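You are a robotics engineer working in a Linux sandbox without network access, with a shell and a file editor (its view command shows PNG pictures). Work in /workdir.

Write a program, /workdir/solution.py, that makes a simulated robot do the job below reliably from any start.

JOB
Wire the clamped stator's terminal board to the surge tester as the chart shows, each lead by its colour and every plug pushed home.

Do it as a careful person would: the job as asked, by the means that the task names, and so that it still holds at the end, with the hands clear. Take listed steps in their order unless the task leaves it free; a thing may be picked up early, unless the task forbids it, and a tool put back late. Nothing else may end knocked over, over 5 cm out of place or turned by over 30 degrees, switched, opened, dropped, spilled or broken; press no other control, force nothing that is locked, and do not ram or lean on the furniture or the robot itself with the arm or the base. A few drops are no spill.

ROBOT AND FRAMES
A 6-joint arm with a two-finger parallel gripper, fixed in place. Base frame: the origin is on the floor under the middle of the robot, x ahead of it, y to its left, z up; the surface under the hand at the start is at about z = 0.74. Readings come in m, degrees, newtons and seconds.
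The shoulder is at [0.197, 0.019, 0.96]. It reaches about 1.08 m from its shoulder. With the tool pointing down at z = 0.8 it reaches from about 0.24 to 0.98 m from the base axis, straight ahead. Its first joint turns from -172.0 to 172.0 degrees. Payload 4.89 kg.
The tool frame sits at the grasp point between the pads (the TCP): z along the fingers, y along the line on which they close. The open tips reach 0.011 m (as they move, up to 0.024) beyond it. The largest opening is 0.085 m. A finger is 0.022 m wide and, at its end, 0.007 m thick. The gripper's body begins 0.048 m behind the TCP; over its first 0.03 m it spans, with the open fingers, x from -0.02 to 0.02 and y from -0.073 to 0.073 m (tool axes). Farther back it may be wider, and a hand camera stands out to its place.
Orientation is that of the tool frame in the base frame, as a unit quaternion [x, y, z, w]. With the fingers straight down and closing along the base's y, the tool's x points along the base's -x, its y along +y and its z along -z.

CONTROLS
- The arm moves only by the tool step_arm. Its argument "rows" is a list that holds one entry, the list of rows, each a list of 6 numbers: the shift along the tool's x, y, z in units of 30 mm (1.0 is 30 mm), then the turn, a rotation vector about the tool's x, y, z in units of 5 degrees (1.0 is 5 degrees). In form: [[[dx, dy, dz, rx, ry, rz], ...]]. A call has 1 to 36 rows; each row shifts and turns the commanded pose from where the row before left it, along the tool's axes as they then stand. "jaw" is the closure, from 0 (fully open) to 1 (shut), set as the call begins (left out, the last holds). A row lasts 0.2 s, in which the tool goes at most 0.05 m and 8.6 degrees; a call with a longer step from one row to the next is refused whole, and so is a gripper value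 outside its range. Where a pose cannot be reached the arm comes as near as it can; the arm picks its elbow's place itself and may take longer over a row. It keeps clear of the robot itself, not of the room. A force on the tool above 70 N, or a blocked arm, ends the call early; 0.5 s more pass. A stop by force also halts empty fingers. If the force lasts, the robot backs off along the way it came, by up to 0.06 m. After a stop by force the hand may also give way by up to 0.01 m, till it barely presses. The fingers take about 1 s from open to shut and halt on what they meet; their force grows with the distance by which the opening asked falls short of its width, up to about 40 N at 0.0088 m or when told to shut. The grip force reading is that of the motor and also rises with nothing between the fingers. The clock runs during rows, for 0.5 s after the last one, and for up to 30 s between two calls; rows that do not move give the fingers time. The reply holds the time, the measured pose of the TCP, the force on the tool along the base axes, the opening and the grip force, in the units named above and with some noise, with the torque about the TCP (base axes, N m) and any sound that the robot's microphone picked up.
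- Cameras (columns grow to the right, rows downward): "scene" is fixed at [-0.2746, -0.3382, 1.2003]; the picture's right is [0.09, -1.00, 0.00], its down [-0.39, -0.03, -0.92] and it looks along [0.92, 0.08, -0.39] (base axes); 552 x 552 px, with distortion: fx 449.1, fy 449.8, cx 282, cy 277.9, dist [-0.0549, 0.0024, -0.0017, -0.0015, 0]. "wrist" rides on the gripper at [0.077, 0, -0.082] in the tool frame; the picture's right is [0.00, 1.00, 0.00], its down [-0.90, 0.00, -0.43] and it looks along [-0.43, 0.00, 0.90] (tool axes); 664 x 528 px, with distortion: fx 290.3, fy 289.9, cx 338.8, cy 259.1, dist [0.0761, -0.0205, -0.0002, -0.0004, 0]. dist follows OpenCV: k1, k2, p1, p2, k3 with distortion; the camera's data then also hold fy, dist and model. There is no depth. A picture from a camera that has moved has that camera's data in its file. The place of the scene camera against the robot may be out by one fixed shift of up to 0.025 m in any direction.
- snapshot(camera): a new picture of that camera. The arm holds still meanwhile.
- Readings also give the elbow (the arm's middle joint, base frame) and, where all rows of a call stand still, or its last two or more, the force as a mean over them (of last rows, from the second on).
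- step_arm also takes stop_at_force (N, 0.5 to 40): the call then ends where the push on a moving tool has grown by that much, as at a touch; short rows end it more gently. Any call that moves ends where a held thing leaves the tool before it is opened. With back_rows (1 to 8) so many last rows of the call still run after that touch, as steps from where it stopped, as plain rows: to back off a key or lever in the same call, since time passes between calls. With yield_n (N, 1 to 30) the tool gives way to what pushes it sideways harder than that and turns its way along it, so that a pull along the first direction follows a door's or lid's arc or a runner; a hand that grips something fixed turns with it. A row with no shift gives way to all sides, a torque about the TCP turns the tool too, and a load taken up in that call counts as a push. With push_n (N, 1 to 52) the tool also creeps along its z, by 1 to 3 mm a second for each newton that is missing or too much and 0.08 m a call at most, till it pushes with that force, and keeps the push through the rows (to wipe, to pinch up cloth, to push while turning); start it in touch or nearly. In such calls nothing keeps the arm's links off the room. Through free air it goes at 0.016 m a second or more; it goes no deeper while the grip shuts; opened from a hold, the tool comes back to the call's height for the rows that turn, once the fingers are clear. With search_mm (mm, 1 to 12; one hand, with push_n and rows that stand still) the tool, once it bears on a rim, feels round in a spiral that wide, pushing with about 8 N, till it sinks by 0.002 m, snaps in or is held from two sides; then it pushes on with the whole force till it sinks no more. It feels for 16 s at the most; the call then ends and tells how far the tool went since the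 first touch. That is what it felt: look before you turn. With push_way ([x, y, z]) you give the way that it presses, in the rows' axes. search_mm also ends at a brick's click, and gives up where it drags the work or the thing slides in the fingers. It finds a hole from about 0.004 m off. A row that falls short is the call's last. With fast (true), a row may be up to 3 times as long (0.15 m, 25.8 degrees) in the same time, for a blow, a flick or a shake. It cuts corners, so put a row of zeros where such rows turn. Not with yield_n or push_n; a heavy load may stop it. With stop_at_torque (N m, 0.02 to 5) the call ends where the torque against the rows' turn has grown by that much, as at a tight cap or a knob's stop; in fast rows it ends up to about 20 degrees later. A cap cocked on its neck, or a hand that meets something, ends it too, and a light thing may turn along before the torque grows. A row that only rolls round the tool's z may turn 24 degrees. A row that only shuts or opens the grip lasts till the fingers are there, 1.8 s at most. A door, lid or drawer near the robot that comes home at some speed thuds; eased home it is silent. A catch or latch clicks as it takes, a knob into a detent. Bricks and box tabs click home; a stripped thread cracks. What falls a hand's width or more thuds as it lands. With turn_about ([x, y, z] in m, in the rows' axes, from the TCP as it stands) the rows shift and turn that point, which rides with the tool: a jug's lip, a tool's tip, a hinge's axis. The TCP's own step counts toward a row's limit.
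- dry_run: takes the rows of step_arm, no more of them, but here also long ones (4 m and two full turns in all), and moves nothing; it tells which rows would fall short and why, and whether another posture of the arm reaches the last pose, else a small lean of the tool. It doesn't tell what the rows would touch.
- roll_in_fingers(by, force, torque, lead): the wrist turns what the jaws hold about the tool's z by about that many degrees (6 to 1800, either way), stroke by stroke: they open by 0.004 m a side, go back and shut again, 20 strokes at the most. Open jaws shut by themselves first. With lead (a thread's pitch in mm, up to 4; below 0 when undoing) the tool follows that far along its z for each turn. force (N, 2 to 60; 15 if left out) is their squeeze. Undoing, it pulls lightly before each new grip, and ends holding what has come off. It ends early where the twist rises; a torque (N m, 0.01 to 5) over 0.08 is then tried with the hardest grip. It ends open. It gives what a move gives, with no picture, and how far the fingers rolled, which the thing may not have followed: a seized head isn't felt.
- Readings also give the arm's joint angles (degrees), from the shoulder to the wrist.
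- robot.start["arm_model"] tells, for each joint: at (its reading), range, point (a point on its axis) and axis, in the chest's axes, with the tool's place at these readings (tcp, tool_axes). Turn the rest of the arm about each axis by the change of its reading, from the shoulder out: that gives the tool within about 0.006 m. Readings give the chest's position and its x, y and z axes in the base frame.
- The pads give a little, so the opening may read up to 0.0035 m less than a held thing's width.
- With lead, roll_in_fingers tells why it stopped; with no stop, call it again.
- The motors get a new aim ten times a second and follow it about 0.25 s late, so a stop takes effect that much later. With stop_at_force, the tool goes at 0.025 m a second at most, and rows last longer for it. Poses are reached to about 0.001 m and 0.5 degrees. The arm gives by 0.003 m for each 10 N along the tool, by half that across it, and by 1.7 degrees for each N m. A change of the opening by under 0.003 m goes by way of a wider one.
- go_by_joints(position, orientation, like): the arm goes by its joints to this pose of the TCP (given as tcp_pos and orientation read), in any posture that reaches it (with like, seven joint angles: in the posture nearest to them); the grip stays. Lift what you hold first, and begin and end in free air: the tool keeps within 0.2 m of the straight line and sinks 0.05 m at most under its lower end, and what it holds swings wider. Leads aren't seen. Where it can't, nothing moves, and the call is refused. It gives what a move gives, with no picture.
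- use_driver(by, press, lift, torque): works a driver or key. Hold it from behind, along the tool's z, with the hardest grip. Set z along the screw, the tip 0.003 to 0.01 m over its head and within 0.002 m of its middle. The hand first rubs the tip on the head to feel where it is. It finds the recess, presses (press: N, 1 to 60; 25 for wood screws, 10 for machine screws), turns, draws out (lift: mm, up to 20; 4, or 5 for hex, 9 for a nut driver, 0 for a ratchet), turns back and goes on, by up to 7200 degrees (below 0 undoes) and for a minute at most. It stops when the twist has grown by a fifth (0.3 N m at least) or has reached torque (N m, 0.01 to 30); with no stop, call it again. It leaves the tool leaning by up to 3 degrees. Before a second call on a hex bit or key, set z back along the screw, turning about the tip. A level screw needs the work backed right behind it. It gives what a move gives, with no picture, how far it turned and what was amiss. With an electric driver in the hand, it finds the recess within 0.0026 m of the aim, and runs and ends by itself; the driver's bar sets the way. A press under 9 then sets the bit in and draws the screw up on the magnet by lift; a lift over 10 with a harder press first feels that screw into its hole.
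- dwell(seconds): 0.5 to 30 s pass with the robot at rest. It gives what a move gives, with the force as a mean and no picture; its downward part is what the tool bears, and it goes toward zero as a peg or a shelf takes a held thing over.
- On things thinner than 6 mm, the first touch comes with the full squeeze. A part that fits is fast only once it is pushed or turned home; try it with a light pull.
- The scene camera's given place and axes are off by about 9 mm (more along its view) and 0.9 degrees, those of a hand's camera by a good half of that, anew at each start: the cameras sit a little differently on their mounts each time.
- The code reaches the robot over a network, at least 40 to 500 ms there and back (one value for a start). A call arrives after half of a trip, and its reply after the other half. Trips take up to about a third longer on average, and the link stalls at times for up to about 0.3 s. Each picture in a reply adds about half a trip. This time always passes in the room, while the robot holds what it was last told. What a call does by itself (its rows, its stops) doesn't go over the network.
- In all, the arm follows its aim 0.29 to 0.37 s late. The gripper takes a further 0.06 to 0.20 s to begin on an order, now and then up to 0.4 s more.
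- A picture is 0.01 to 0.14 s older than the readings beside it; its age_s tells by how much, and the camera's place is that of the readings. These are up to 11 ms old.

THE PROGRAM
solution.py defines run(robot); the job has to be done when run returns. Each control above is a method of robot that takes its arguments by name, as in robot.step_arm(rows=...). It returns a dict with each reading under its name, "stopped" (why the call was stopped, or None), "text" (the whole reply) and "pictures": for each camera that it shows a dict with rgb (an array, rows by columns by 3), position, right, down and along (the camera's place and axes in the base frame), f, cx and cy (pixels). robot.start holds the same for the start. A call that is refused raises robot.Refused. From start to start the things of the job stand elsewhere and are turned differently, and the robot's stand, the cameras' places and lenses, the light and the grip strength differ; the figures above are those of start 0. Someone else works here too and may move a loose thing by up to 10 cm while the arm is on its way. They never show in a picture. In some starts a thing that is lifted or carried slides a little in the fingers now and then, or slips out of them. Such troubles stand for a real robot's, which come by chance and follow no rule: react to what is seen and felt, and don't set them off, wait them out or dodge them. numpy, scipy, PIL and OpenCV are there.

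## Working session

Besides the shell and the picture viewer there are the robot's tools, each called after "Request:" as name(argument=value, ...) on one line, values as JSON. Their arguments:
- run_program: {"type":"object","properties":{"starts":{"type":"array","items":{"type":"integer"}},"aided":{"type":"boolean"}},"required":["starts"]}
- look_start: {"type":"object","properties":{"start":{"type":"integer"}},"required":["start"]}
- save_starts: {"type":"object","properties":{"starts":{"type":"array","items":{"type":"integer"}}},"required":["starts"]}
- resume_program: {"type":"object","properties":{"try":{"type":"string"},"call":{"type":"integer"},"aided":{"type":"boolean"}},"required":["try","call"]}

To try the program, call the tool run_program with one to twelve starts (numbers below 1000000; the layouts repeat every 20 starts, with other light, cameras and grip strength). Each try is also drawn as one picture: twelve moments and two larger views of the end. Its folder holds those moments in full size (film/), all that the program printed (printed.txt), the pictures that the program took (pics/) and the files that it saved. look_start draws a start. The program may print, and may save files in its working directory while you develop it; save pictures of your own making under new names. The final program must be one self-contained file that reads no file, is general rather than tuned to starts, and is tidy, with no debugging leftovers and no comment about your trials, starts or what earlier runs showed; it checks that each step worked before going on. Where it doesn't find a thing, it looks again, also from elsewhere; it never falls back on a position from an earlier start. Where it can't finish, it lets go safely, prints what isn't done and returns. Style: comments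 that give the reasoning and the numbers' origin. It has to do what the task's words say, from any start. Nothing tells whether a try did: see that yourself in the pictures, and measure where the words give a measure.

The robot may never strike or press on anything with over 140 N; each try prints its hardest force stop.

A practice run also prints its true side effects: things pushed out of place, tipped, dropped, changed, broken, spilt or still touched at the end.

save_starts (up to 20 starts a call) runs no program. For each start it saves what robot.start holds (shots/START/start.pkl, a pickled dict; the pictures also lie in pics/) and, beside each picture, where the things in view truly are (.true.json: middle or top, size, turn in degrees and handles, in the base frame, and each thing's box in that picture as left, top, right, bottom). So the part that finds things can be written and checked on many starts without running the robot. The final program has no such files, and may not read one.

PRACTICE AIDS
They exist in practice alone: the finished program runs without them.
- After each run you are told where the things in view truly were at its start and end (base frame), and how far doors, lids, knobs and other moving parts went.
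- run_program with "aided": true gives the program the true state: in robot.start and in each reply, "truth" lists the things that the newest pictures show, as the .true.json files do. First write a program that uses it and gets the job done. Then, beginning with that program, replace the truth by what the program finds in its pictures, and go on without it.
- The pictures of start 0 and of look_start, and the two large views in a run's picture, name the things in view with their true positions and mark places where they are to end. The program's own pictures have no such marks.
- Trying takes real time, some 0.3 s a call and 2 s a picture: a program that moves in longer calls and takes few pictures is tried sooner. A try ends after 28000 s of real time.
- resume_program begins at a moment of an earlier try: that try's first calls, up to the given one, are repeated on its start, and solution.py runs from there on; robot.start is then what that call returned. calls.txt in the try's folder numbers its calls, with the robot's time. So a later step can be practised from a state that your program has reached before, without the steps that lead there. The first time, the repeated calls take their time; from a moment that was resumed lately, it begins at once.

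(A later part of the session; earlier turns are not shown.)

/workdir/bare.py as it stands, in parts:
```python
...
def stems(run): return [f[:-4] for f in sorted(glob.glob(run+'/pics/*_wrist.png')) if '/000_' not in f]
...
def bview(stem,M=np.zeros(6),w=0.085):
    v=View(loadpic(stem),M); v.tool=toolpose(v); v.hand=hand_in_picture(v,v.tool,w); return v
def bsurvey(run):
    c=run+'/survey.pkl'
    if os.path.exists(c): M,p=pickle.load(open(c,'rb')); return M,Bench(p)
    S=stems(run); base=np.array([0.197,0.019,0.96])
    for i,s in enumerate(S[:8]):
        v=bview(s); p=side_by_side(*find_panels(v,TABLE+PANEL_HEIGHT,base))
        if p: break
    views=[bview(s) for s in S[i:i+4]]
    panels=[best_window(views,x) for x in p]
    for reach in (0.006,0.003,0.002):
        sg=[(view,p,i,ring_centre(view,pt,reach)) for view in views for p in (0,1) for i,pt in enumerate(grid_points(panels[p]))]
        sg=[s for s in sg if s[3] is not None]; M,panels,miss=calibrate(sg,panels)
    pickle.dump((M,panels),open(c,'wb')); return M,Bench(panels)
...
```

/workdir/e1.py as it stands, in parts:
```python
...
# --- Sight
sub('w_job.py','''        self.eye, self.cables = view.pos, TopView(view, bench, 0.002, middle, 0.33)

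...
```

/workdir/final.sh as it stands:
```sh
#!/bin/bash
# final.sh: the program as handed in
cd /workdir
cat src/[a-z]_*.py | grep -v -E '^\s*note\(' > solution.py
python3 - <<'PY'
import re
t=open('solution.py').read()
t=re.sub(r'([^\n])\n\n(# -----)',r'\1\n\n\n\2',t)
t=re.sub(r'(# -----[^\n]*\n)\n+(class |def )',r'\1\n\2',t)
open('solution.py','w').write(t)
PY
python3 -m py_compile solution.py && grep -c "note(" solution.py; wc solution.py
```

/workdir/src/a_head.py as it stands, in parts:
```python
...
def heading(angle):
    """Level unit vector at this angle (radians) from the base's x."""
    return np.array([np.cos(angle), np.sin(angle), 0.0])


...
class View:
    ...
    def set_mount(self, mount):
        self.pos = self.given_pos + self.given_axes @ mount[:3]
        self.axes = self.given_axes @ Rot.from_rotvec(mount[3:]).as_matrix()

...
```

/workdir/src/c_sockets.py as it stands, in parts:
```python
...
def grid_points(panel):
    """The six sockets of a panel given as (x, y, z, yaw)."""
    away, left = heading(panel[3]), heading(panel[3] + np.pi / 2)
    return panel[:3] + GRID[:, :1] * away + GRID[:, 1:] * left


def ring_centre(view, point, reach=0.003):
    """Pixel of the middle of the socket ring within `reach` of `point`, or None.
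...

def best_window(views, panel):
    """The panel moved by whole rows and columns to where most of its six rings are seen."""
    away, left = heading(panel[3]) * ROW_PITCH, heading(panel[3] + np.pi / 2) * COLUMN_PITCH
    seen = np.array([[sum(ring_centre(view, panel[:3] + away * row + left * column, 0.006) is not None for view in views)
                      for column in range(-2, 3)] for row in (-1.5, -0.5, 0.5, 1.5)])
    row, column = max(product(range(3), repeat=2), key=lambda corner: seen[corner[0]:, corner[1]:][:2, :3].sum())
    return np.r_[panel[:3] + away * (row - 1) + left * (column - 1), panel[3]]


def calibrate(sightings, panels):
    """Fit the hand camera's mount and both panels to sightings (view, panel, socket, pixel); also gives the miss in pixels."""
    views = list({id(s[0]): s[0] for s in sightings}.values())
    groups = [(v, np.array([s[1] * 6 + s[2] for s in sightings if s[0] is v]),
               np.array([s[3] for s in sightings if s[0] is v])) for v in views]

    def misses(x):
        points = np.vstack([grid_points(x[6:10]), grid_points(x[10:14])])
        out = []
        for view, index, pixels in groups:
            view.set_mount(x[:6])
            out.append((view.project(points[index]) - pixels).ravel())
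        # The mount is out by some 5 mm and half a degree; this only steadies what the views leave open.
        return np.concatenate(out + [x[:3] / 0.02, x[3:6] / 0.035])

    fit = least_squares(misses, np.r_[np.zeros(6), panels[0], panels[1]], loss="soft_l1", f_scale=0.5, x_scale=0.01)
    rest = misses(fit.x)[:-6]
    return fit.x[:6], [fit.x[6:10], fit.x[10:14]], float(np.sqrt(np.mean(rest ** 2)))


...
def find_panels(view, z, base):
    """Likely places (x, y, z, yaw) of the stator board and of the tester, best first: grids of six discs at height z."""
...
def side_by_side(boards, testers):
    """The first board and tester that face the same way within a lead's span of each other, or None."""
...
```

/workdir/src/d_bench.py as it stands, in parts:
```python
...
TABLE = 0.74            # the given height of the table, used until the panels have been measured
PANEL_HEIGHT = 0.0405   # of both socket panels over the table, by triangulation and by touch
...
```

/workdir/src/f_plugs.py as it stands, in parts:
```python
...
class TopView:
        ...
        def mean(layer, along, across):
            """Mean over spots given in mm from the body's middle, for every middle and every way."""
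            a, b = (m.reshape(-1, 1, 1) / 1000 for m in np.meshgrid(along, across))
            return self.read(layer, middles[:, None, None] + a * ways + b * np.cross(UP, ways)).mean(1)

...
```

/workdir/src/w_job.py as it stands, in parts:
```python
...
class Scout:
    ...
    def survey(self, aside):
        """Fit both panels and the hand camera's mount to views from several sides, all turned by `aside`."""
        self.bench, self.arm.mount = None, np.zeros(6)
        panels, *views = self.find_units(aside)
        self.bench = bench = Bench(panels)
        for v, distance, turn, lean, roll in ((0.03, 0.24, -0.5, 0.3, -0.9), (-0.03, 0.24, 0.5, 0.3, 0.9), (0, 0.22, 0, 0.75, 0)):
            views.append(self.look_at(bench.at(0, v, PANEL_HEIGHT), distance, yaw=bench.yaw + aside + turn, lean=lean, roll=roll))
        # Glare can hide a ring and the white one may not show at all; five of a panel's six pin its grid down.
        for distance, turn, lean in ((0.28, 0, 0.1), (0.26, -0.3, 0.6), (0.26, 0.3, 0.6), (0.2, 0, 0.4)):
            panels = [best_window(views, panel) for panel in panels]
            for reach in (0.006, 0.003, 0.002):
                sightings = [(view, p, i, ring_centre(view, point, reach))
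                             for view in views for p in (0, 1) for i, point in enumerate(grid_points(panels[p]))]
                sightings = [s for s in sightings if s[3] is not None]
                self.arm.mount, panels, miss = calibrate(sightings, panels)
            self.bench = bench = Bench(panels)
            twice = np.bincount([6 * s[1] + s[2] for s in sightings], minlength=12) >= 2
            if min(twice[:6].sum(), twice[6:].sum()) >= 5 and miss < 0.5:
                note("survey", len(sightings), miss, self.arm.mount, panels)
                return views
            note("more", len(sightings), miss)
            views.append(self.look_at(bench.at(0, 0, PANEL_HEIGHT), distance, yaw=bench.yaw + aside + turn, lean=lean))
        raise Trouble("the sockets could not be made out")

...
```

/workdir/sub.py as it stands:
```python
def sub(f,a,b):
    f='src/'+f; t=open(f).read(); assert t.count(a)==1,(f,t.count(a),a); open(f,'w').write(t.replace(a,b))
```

View /workdir/v/a.png

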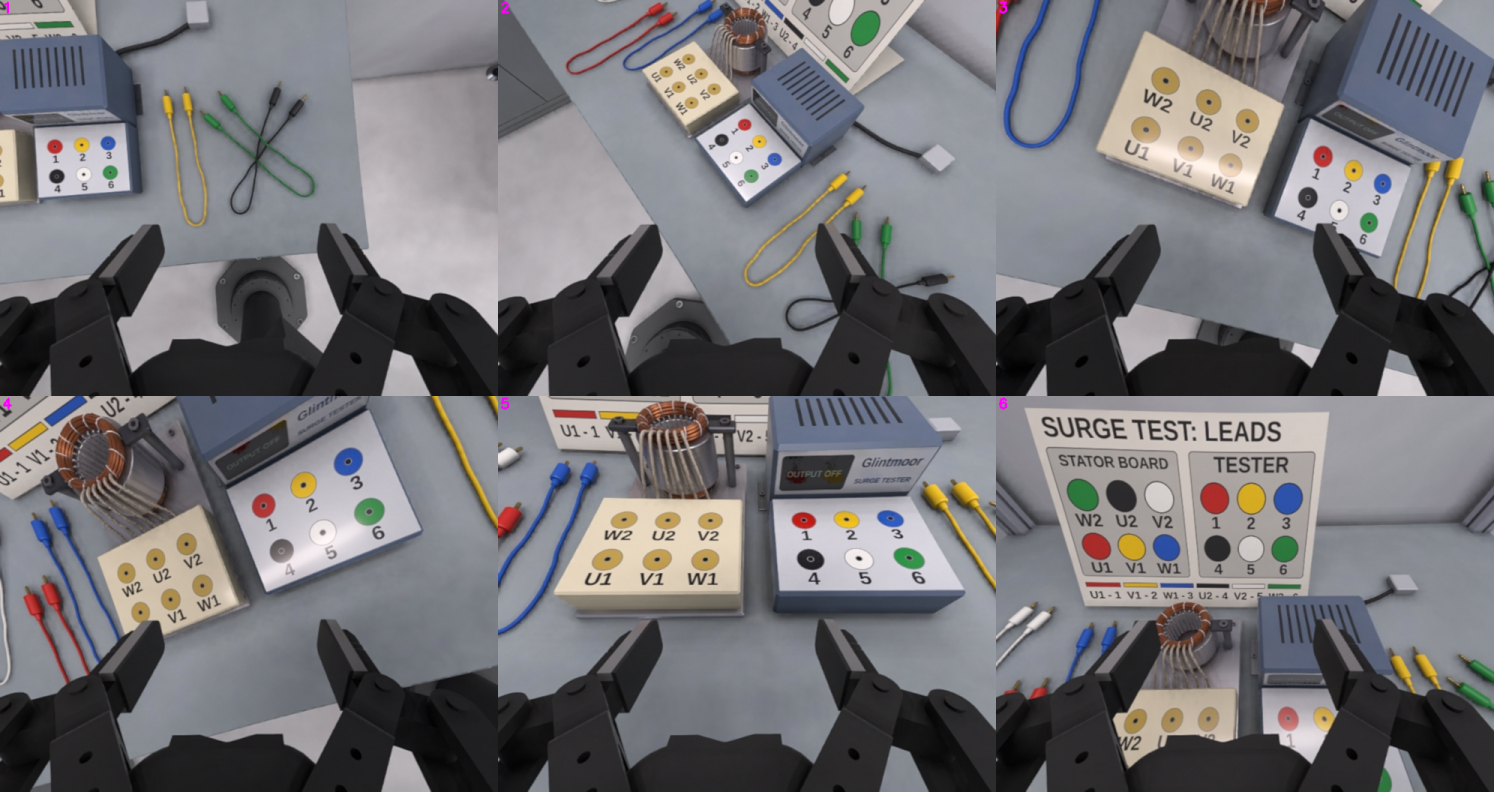

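```bash
cd /workdir && grep -h "] survey" runs/*/notes.txt | awk '{print $5}' | sort -n | uniq -c | tr '\n' ';'; cat > e12.py <<'EOF'
from sub import sub
sub('c_sockets.py','''def best_window(views, panel):''','''def rings_in(view, panel, reach):
    """(socket, pixel) for each ring of a panel that shows in a view.  Before the mount is known, all may be out alike by over 10 mm."""
    best = []
    for shift in [np.zeros(3)] + [1.4 * reach * heading(k * np.pi / 4) for k in range(8)]:
        if len(best) < 4:
            found = [(i, ring_centre(view, point + shift, reach)) for i, point in enumerate(grid_points(panel))]
            best = max(best, [(i, pixel) for i, pixel in found if pixel is not None], key=len)
    return best


def best_window(views, panel):''')
sub('c_sockets.py','''    """Fit the hand camera's mount and both panels to sightings (view, panel, socket, pixel); also gives the miss in pixels."""
''','''    """Fit the hand camera's mount and both panels to sightings (view, panel, socket, pixel).

    Also gives the miss in pixels, and the play: how far a panel could be out if the sightings scattered by one pixel."""
''')
sub('c_sockets.py','''    return fit.x[:6], [fit.x[6:10], fit.x[10:14]], float(np.sqrt(np.mean(rest ** 2)))
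''','''    play = np.sqrt(np.diag(np.linalg.inv(fit.jac.T @ fit.jac + 1e-6 * np.eye(14)))[[6, 7, 8, 10, 11, 12]].max())
    return fit.x[:6], [fit.x[6:10], fit.x[10:14]], np.sqrt(np.mean(rest ** 2)), play
''')
sub('w_job.py','''                sightings = [(view, p, i, ring_centre(view, point, reach))
                             for view in views for p in (0, 1) for i, point in enumerate(grid_points(panels[p]))]
                sightings = [s for s in sightings if s[3] is not None]
                self.arm.mount, panels, miss = calibrate(sightings, panels)
''','''                sightings = [(view, p, *ring) for view in views for p in (0, 1) for ring in rings_in(view, panels[p], reach)]
                self.arm.mount, panels, miss, play = calibrate(sightings, panels)
                for view in views:
                    view.set_mount(self.arm.mount)
''')
EOF
python3 e12.py; head -12 dev.py; cat > t71.py <<'EOF'
from bare import *
import time
runs=['runs/034_start281']+sorted(glob.glob('runs/03[0134]_start*'))
for run in runs[int(sys.argv[1])::2]:
    S=stems(run); base=np.array([0.197,0.019,0.96]); B,T=[],[]
    for i,s in enumerate(S[:8]):
        v=bview(s); n=find_panels(v,TABLE+PANEL_HEIGHT,base); B,T=n[0]+B,n[1]+T; p=side_by_side(B,T)
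        if p: break
    views=[bview(s) for s in S[i:i+4]]
    panels=[best_window(views,x) for x in p]; t=time.time(); out=[]
    for reach in (0.006,0.003,0.002):
        sg=[(view,p,*r) for view in views for p in (0,1) for r in rings_in(view,panels[p],reach)]
        M,panels,miss,play=calibrate(sg,panels)
        for v in views: v.set_mount(M)
        out.append([sum(s[0] is v for s in sg) for v in views])
    print(run[-3:],out,'miss %.2f play %.2f z %.4f %.4f t %.1f'%(miss,play*1000,panels[0][2],panels[1][2],time.time()-t),flush=True)
    if run==runs[0] or run==runs[1]:
        from itertools import combinations
        for k in (2,3):
            print({c:round(calibrate([s for s in sg if views.index(s[0]) in c],panels)[3]*1000,1) for c in combinations(range(4),k)})
EOF
export OMP_NUM_THREADS=1 OPENBLAS_NUM_THREADS=1; (timeout 150 python3 t71.py 0 > o1.txt 2>&1 &  timeout 150 python3 t71.py 1 > o2.txt 2>&1; wait); cat o1.txt o2.txt
```

```text
      2 24;      1 39;      4 43;      6 44;      8 45;     20 46;     40 47;     58 48;      1 56;import json,glob,os,sys
for f in sorted(glob.glob('/workdir/src/[a-y]_*.py')): exec(compile(open(f).read(),f,'exec'))
np.set_printoptions(precision=4,suppress=True,linewidth=200)
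def loadpic(stem):
    d=json.load(open(stem+'.json')); d['rgb']=cv2.imread(stem+'.png')[:,:,::-1].copy(); return d
def save(name,rgb,scale=1):
    if scale!=1: rgb=cv2.resize(rgb,None,fx=scale,fy=scale,interpolation=cv2.INTER_CUBIC)
    cv2.imwrite(name,rgb[:,:,::-1] if rgb.ndim==3 else rgb)
from mont import mont
import re
def runpics(run):
    """list of (stem, truth, last reading) for each snapshot of a run"""
281 [[12, 11, 12, 12], [12, 12, 12, 12], [12, 12, 12, 12]] miss 0.18 play 0.68 z 0.7805 0.7806 t 0.9
{(0, 1): np.float64(18.2), (0, 2): np.float64(19.3), (0, 3): np.float64(21.7), (1, 2): np.float64(17.2), (1, 3): np.float64(21.5), (2, 3): np.float64(18.1)}
{(0, 1, 2): np.float64(2.7), (0, 1, 3): np.float64(2.1), (0, 2, 3): np.float64(2.6), (1, 2, 3): np.float64(1.1)}
221 [[12, 12, 12, 12], [12, 12, 12, 12], [12, 12, 12, 12]] miss 0.06 play 0.82 z 0.7803 0.7802 t 0.5
223 [[12, 11, 10, 11], [11, 12, 11, 12], [11, 12, 12, 12]] miss 0.10 play 0.82 z 0.7806 0.7804 t 0.7
225 [[11, 12, 11, 12], [11, 12, 12, 12], [11, 12, 12, 12]] miss 0.08 play 0.92 z 0.7803 0.7803 t 0.5
227 [[11, 12, 11, 10], [11, 12, 11, 12], [11, 12, 11, 12]] miss 0.09 play 0.98 z 0.7804 0.7804 t 0.6
229 [[12, 12, 12, 12], [12, 12, 12, 12], [12, 12, 12, 12]] miss 0.06 play 1.30 z 0.7808 0.7806 t 0.5
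231 [[11, 9, 10, 11], [11, 11, 10, 12], [11, 10, 10, 12]] miss 0.12 play 0.83 z 0.7807 0.7807 t 0.6
233 [[11, 12, 12, 12], [12, 12, 12, 12], [12, 12, 12, 12]] miss 0.08 play 1.06 z 0.7801 0.7802 t 0.5
235 [[11, 11, 11, 11], [12, 12, 12, 12], [12, 12, 12, 12]] miss 0.08 play 0.98 z 0.7803 0.7807 t 0.6
237 [[11, 9, 10, 12], [11, 10, 10, 12], [11, 9, 10, 12]] miss 0.18 play 0.88 z 0.7807 0.7810 t 0.8
239 [[10, 12, 11, 12], [11, 11, 11, 12], [11, 11, 11, 12]] miss 0.12 play 0.88 z 0.7809 0.7806 t 0.5
254 [[12, 11, 10, 12], [12, 12, 12, 12], [12, 12, 12, 12]] miss 0.06 play 0.86 z 0.7806 0.7805 t 0.5
258 [[11, 11, 11, 12], [12, 12, 12, 12], [12, 12, 12, 12]] miss 0.09 play 0.93 z 0.7806 0.7806 t 0.5
261 [[11, 12, 12, 11], [12, 12, 12, 12], [12, 12, 12, 12]] miss 0.10 play 1.00 z 0.7810 0.7808 t 0.5
269 [[12, 12, 11, 11], [12, 12, 11, 12], [12, 12, 11, 12]] miss 0.13 play 1.23 z 0.7803 0.7803 t 0.5
272 [[10, 10, 12, 9], [11, 12, 12, 12], [11, 12, 12, 12]] miss 0.14 play 0.99 z 0.7808 0.7812 t 0.7
274 [[12, 12, 12, 12], [11, 12, 12, 12], [11, 12, 12, 12]] miss 0.08 play 0.82 z 0.7800 0.7800 t 0.5
277 [[12, 11, 11, 12], [12, 11, 11, 12], [12, 11, 11, 12]] miss 0.08 play 0.82 z 0.7803 0.7801 t 0.6
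279 [[11, 11, 12, 12], [11, 12, 12, 12], [10, 12, 12, 12]] miss 0.18 play 1.04 z 0.7801 0.7806 t 0.4
281 [[12, 11, 12, 12], [12, 12, 12, 12], [12, 12, 12, 12]] miss 0.18 play 0.68 z 0.7805 0.7806 t 1.0
{(0, 1): np.float64(18.2), (0, 2): np.float64(19.3), (0, 3): np.float64(21.7), (1, 2): np.float64(17.2), (1, 3): np.float64(21.5), (2, 3): np.float64(18.1)}
{(0, 1, 2): np.float64(2.7), (0, 1, 3): np.float64(2.1), (0, 2, 3): np.float64(2.6), (1, 2, 3): np.float64(1.1)}
289 [[11, 11, 12, 11], [12, 12, 12, 12], [12, 12, 12, 12]] miss 0.06 play 1.28 z 0.7807 0.7806 t 0.6
292 [[12, 12, 11, 12], [11, 12, 11, 12], [11, 12, 11, 12]] miss 0.11 play 0.84 z 0.7812 0.7812 t 0.5
294 [[12, 12, 9, 12], [12, 12, 12, 12], [12, 12, 12, 12]] miss 0.13 play 0.74 z 0.7807 0.7805 t 0.7
297 [[11, 12, 12, 12], [11, 12, 12, 12], [11, 12, 12, 12]] miss 0.05 play 0.77 z 0.7804 0.7803 t 0.5
299 [[11, 11, 11, 11], [12, 12, 12, 12], [12, 12, 12, 12]] miss 0.07 play 0.92 z 0.7808 0.7809 t 0.5
220 [[11, 12, 12, 11], [12, 11, 11, 12], [12, 11, 11, 12]] miss 0.13 play 1.04 z 0.7802 0.7807 t 0.5
{(0, 1): np.float64(16.5), (0, 2): np.float64(19.2), (0, 3): np.float64(14.6), (1, 2): np.float64(17.5), (1, 3): np.float64(18.1), (2, 3): np.float64(19.4)}
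{(0, 1, 2): np.float64(8.5), (0, 1, 3): np.float64(6.2), (0, 2, 3): np.float64(2.3), (1, 2, 3): np.float64(1.0)}
222 [[11, 11, 11, 11], [12, 12, 12, 12], [12, 12, 12, 12]] miss 0.06 play 0.81 z 0.7804 0.7807 t 0.5
224 [[12, 11, 12, 12], [11, 12, 12, 12], [11, 12, 12, 12]] miss 0.11 play 0.86 z 0.7805 0.7804 t 0.4
226 [[11, 11, 11, 12], [12, 12, 11, 12], [12, 12, 11, 12]] miss 0.07 play 0.94 z 0.7810 0.7811 t 0.5
228 [[11, 11, 12, 11], [11, 12, 12, 12], [11, 12, 12, 12]] miss 0.08 play 1.02 z 0.7806 0.7804 t 0.6
230 [[12, 12, 12, 12], [11, 12, 12, 12], [11, 12, 12, 12]] miss 0.04 play 1.08 z 0.7806 0.7805 t 0.6
232 [[11, 12, 11, 12], [11, 12, 11, 12], [11, 12, 12, 12]] miss 0.08 play 0.92 z 0.7810 0.7809 t 0.5
234 [[12, 9, 11, 12], [12, 12, 11, 12], [12, 11, 11, 12]] miss 0.16 play 0.75 z 0.7805 0.7804 t 0.5
236 [[12, 12, 12, 12], [12, 12, 12, 12], [12, 12, 12, 12]] miss 0.07 play 1.17 z 0.7804 0.7801 t 0.5
238 [[12, 12, 12, 12], [11, 12, 12, 12], [11, 12, 12, 12]] miss 0.10 play 1.08 z 0.7804 0.7803 t 0.5
253 [[11, 10, 12, 10], [10, 10, 11, 12], [10, 10, 12, 12]] miss 0.07 play 1.11 z 0.7800 0.7802 t 0.4
257 [[12, 11, 11, 12], [12, 12, 12, 12], [12, 12, 12, 12]] miss 0.14 play 0.87 z 0.7814 0.7810 t 0.4
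260 [[11, 11, 12, 11], [11, 12, 12, 12], [11, 11, 12, 12]] miss 0.12 play 1.00 z 0.7810 0.7810 t 0.4
265 [[11, 11, 12, 11], [11, 12, 11, 12], [11, 12, 11, 12]] miss 0.08 play 0.96 z 0.7806 0.7805 t 0.4
270 [[11, 11, 12, 11], [11, 12, 12, 12], [11, 12, 12, 12]] miss 0.11 play 1.01 z 0.7806 0.7808 t 0.5
273 [[12, 12, 12, 12], [12, 12, 11, 12], [12, 12, 12, 12]] miss 0.10 play 0.96 z 0.7806 0.7806 t 0.6
276 [[12, 11, 12, 12], [11, 11, 12, 12], [11, 11, 12, 12]] miss 0.16 play 1.24 z 0.7799 0.7799 t 0.5
278 [[11, 11, 11, 11], [11, 12, 11, 12], [11, 12, 11, 12]] miss 0.07 play 1.05 z 0.7808 0.7809 t 0.5
280 [[11, 12, 12, 12], [11, 12, 12, 12], [11, 12, 12, 12]] miss 0.04 play 0.93 z 0.7805 0.7805 t 0.4
283 [[11, 10, 10, 12], [11, 10, 10, 11], [11, 10, 10, 12]] miss 0.13 play 0.89 z 0.7800 0.7802 t 0.6
291 [[11, 9, 10, 12], [11, 9, 10, 12], [11, 10, 10, 12]] miss 0.09 play 0.87 z 0.7804 0.7805 t 0.6
293 [[12, 12, 12, 12], [12, 12, 12, 12], [12, 12, 12, 12]] miss 0.14 play 1.08 z 0.7809 0.7809 t 0.5
296 [[11, 12, 12, 11], [11, 12, 12, 12], [11, 12, 12, 12]] miss 0.06 play 1.29 z 0.7805 0.7807 t 0.5
298 [[12, 11, 11, 10], [12, 12, 12, 12], [12, 12, 12, 12]] miss 0.10 play 1.05 z 0.7803 0.7804 t 0.5
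```

```bash
cd /workdir && cat > e13.py <<'EOF'
from sub import sub
sub('w_job.py','''            if min(twice[:6].sum(), twice[6:].sum()) >= 5 and miss < 0.5:
''','''            # Two views fit a wrong mount just as well, with a play of some 20 mm; four from different sides leave 1 mm.
            if min(twice[:6].sum(), twice[6:].sum()) >= 5 and miss < 0.5 and play < 0.002:
''')
sub('c_sockets.py','''max(product(range(3), repeat=2), key''','''max(product((1, 0, 2), repeat=2), key''')
EOF
python3 e13.py && sed -i 's/sg=\[(view,p,i,ring_centre(view,pt,reach)).*/sg=[(view,p,*r) for view in views for p in (0,1) for r in rings_in(view,panels[p],reach)]/; s/M,panels,miss=calibrate/M,panels,miss,_=calibrate/' bare.py && ./final.sh; python3 lint.py; cp solution.py final_035.py; cp -r src src_old12; diff final_030.py solution.py
```

```text
0
  2108  16277 123346 solution.py
unused in draw_cable _socket
undefined r top
undefined c top
undefined s top
undefined a top
long []
358a359,368
> def rings_in(view, panel, reach):
>     """(socket, pixel) for each ring of a panel that shows in a view.  Before the mount is known, all may be out alike by over 10 mm."""
>     best = []
>     for shift in [np.zeros(3)] + [1.4 * reach * heading(k * np.pi / 4) for k in range(8)]:
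>         if len(best) < 4:
>             found = [(i, ring_centre(view, point + shift, reach)) for i, point in enumerate(grid_points(panel))]
>             best = max(best, [(i, pixel) for i, pixel in found if pixel is not None], key=len)
>     return best
> 
> 
364c374
<     row, column = max(product(range(3), repeat=2), key=lambda corner: seen[corner[0]:, corner[1]:][:2, :3].sum())
---
>     row, column = max(product((1, 0, 2), repeat=2), key=lambda corner: seen[corner[0]:, corner[1]:][:2, :3].sum())
369c379,381
<     """Fit the hand camera's mount and both panels to sightings (view, panel, socket, pixel); also gives the miss in pixels."""
---
>     """Fit the hand camera's mount and both panels to sightings (view, panel, socket, pixel).
> 
>     Also gives the miss in pixels, and the play: how far a panel could be out if the sightings scattered by one pixel."""
385c397,398
<     return fit.x[:6], [fit.x[6:10], fit.x[10:14]], float(np.sqrt(np.mean(rest ** 2)))
---
>     play = np.sqrt(np.diag(np.linalg.inv(fit.jac.T @ fit.jac + 1e-6 * np.eye(14)))[[6, 7, 8, 10, 11, 12]].max())
>     return fit.x[:6], [fit.x[6:10], fit.x[10:14]], np.sqrt(np.mean(rest ** 2)), play
704,709c717,722
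<         There it hides under the plug's curve, so it is looked for on straight lines both ahead of and behind the body."""
<         offset, slope, along = np.meshgrid(np.linspace(-0.012, 0.012, 17), np.linspace(-0.6, 0.6, 17),
<                                            np.r_[0.025:0.042:0.004, -0.033:-0.012:0.005], indexing="ij")
<         points = plug.at(-HOLD) + along[..., None] * plug.way + (offset + slope * along)[..., None] * np.cross(UP, plug.way)
<         like = self.read(self.like, points)
<         return np.delete(np.minimum(like[:, :, :5].mean(2), like[:, :, 5:].mean(2)), COLOURS.index(plug.colour), -1).max()
---
>         There it hides under the plug's curve, so it is looked for on gentle arcs both ahead of and behind the body."""
>         offset, slope, bend, along = np.meshgrid(np.linspace(-0.01, 0.01, 14), np.linspace(-0.6, 0.6, 25), np.linspace(-10, 10, 15),
>                                                  np.r_[0.027:0.056:0.0055, -0.008:-0.025:-0.004], indexing="ij")
>         aside = offset + slope * along + bend * along ** 2
>         like = self.read(self.like, plug.at(-HOLD) + along[..., None] * plug.way + aside[..., None] * np.cross(UP, plug.way))
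>         return np.delete(np.minimum(like[..., :6, :].mean(-2), like[..., 6:, :].mean(-2)), COLOURS.index(plug.colour), -1).max()
1105,1108c1118,1121
<                 sightings = [(view, p, i, ring_centre(view, point, reach))
<                              for view in views for p in (0, 1) for i, point in enumerate(grid_points(panels[p]))]
<                 sightings = [s for s in sightings if s[3] is not None]
<                 self.arm.mount, panels, miss = calibrate(sightings, panels)
---
>                 sightings = [(view, p, *ring) for view in views for p in (0, 1) for ring in rings_in(view, panels[p], reach)]
>                 self.arm.mount, panels, miss, play = calibrate(sightings, panels)
>                 for view in views:
>                     view.set_mount(self.arm.mount)
1111c1124,1125
<             if min(twice[:6].sum(), twice[6:].sum()) >= 5 and miss < 0.5:
---
>             # Two views fit a wrong mount just as well, with a play of some 20 mm; four from different sides leave 1 mm.
>             if min(twice[:6].sum(), twice[6:].sum()) >= 5 and miss < 0.5 and play < 0.002:
1484,1485c1498,1506
<         back = through(arm.aim, at_height(arm.aim, max(path[k][0][2], arm.aim[0][2])), path[k])
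<         arm.follow(back + [pose for pose in path[k::-1] if pose[0][2] > path[0][0][2] + 0.025], stop_at_force=pull)
---
>         up = self.straight_up(path[k][0][2])
>         back = [pose for pose in path[k::-1] if pose[0][2] > path[0][0][2] + 0.025]
>         arm.follow(up + between(up[-1], path[k]) + back, stop_at_force=pull)
> 
>     def straight_up(self, z):
>         """Poses that lift the hand towards height z, as far as the joints' end stops allow."""
>         arm = self.arm
>         path = between(arm.aim, at_height(arm.aim, max(z, arm.aim[0][2])))
>         return [arm.aim] + [pose for pose in path if arm.kin.margin(arm.kin.joints(*pose))[0] > 0.01]
1531c1552
<                     snapped, lowest = self.push_home(home, snaps), arm.pose[0][2]
---
>                     snapped, lowest, pushed = self.push_home(home, snaps), arm.pose[0][2], arm.aim
1532a1554
>                         self.bottom_out(pushed)
1542c1564
<             self.carry(between(arm.aim, at_height(arm.aim, above)), pull=5)
---
>             self.carry(self.straight_up(above), pull=5)
1589a1612,1615
>     def bottom_out(self, pushed):
>         """Push on beyond the aim at which the plug snapped, since it does so up to 2 mm before its face meets the panel."""
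>         self.arm.go(*moved(pushed, -0.0025 * UP), step=0.003, settle=2)
> 
1658c1684,1685
<             self.push_home(home, arm.heard("snap"), strokes=5)
---
>             if self.push_home(home, arm.heard("snap"), strokes=5):
>                 self.bottom_out(arm.aim)
1802a1830,1831
>         if slide < -0.005:   # this deep in the hand, it would not go home before the finger tips met the panel
>             return False
1902c1931
<         kin, home, held, yaw, path, lifting = plan
---
>         kin, home, held, yaw, path, (up, down) = plan
1905c1934
<         self.close(THICK)
---
>         self.close((THICK[0], 0.0155))   # any wider, and a cable that arches past is pinched in with the plug
1910,1911c1939,1946
<         self.last_seen[colour] = landing
<         self.put_in(colour, held, target, yaw, path, lifting)
---
>         low = np.sum(self.among_loops(up)) + 1
>         if self.arm.follow(up[:low], 0.03, 0, stop_at_force=5):
>             self.last_seen[colour] = landing
>             self.put_in(colour, held, target, yaw, path, (up[low:], down))
>         else:
>             # The hand is caught among the other leads, so the plug goes straight back.
>             over = [moved(home, UP * 0.06)]
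>             self.put_in(colour, held, source, bearing(home[1][:, 2]), path, (over, over))
1961,1962c1996,2000
<             closer = self.overview(plug.middle - plug.way * back, 0.25 + back / 2)
<             own = [p for p in closer.plugs if p.colour == plug.colour]
---
>             for turn in (0, 0.9, -0.9):   # from one side a unit may hide the plug
>                 closer = self.overview(plug.middle - plug.way * back, 0.25 + back / 2, turn)
>                 own = [p for p in closer.plugs if p.colour == plug.colour]
>                 if own:
>                     break
```

Request:
run_program(starts=[281,302])

```text
start 281: the program ran to its end; ended at 1316 s after 428 calls; force stops 0; side effects: none; picture: runs/035_start281/film.png
truly, at the start (base frame, m): red test lead middle [0.848, 0.123, 0.743]; red plug middle [0.965, 0.046, 0.747], turned -131.0 degrees; red plug middle [0.94, 0.017, 0.747], turned -131.0 degrees; yellow test lead middle [0.477, -0.312, 0.743]; yellow plug middle [0.595, -0.388, 0.747], turned -131.0 degrees; yellow plug middle [0.57, -0.417, 0.747], turned -131.0 degrees; blue test lead middle [0.874, 0.012, 0.743]; blue plug middle [0.992, -0.064, 0.747], turned -131.0 degrees; blue plug middle [0.967, -0.093, 0.747], turned -131.0 degrees; black test lead middle [0.389, -0.41, 0.746]; black plug middle [0.446, -0.537, 0.748], turned 19.0 degrees; black plug middle [0.398, -0.547, 0.748], turned 2.0 degrees; white test lead middle [1.034, 0.107, 0.743]; white plug middle [1.117, -0.006, 0.747], turned -152.0 degrees; white plug middle [1.083, -0.024, 0.747], turned -152.0 degrees; green test lead middle [0.372, -0.436, 0.747]
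truly, at the end (base frame, m): red test lead middle [0.792, -0.124, 0.832]; red plug middle [0.67, -0.201, 0.793], turned -164.0 degrees; red plug middle [0.764, -0.033, 0.793], turned 96.0 degrees; yellow test lead middle [0.628, -0.14, 0.808]; yellow plug middle [0.639, -0.233, 0.793], turned 34.0 degrees; yellow plug middle [0.733, -0.064, 0.793], turned -6.0 degrees; blue test lead middle [0.722, -0.184, 0.819]; blue plug middle [0.608, -0.264, 0.793], turned 131.0 degrees; blue plug middle [0.702, -0.095, 0.793], turned 88.0 degrees; black test lead middle [0.668, -0.075, 0.853]; black plug middle [0.633, -0.165, 0.793], turned 163.0 degrees; black plug middle [0.77, -0.101, 0.793], turned -79.0 degrees; white test lead middle [0.664, -0.098, 0.792]; white plug middle [0.602, -0.196, 0.793], turned 128.0 degrees; white plug middle [0.739, -0.132, 0.793], turned 112.0 degrees; green test lead middle [0.664, -0.122, 0.808]
Trying again: the fingers closed to 7.0 mm, not on what they were meant for alone
Trying again: the fingers closed to 0.2 mm, not on what they were meant for alone
Trying again: the fingers closed to 0.0 mm, not on what they were meant for alone

start 302: the program ran to its end; ended at 1062 s after 366 calls; force stops 0; side effects: none; picture: runs/035_start302/film.png
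truly, at the start (base frame, m): red test lead middle [0.491, 0.569, 0.743]; red plug middle [0.631, 0.577, 0.747], turned -94.0 degrees; red plug middle [0.629, 0.539, 0.747], turned -94.0 degrees; yellow test lead middle [0.515, -0.028, 0.745]; yellow plug middle [0.648, 0.022, 0.747], turned -71.0 degrees; yellow plug middle [0.651, -0.016, 0.747], turned -88.0 degrees; blue test lead middle [0.599, 0.475, 0.743]; blue plug middle [0.734, 0.51, 0.747], turned -83.0 degrees; blue plug middle [0.739, 0.472, 0.747], turned -83.0 degrees; black test lead middle [0.67, -0.182, 0.743]; black plug middle [0.796, -0.119, 0.747], turned -71.0 degrees; black plug middle [0.808, -0.156, 0.747], turned -71.0 degrees; white test lead middle [0.588, 0.621, 0.743]; white plug middle [0.724, 0.6, 0.747], turned -100.0 degrees; white plug middle [0.718, 0.562, 0.747], turned -100.0 degrees; green test lead middle [0.56, -0.008, 0.744]
truly, at the end (base frame, m): red test lead middle [0.653, 0.322, 0.827]; red plug middle [0.616, 0.181, 0.793], turned 156.0 degrees; red plug middle [0.564, 0.368, 0.793], turned 140.0 degrees; yellow test lead middle [0.666, 0.215, 0.839]; yellow plug middle [0.616, 0.137, 0.793], turned 73.0 degrees; yellow plug middle [0.564, 0.323, 0.793], turned 31.0 degrees; blue test lead middle [0.656, 0.227, 0.827]; blue plug middle [0.616, 0.093, 0.793], turned 177.0 degrees; blue plug middle [0.564, 0.279, 0.793], turned 143.0 degrees; black test lead middle [0.647, 0.19, 0.845]; black plug middle [0.564, 0.181, 0.793], turned 39.0 degrees; black plug middle [0.616, 0.323, 0.793], turned 46.0 degrees; white test lead middle [0.539, 0.247, 0.798]; white plug middle [0.564, 0.137, 0.793], turned -177.0 degrees; white plug middle [0.616, 0.279, 0.793],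 turned 171.0 degrees; green test lead middle [0.613, 0.234, 0.828]
```

```bash
cd /workdir && cmp solution.py final_035.py && echo same && wc solution.py
```

```text
same
  2108  16277 123346 solution.py
```

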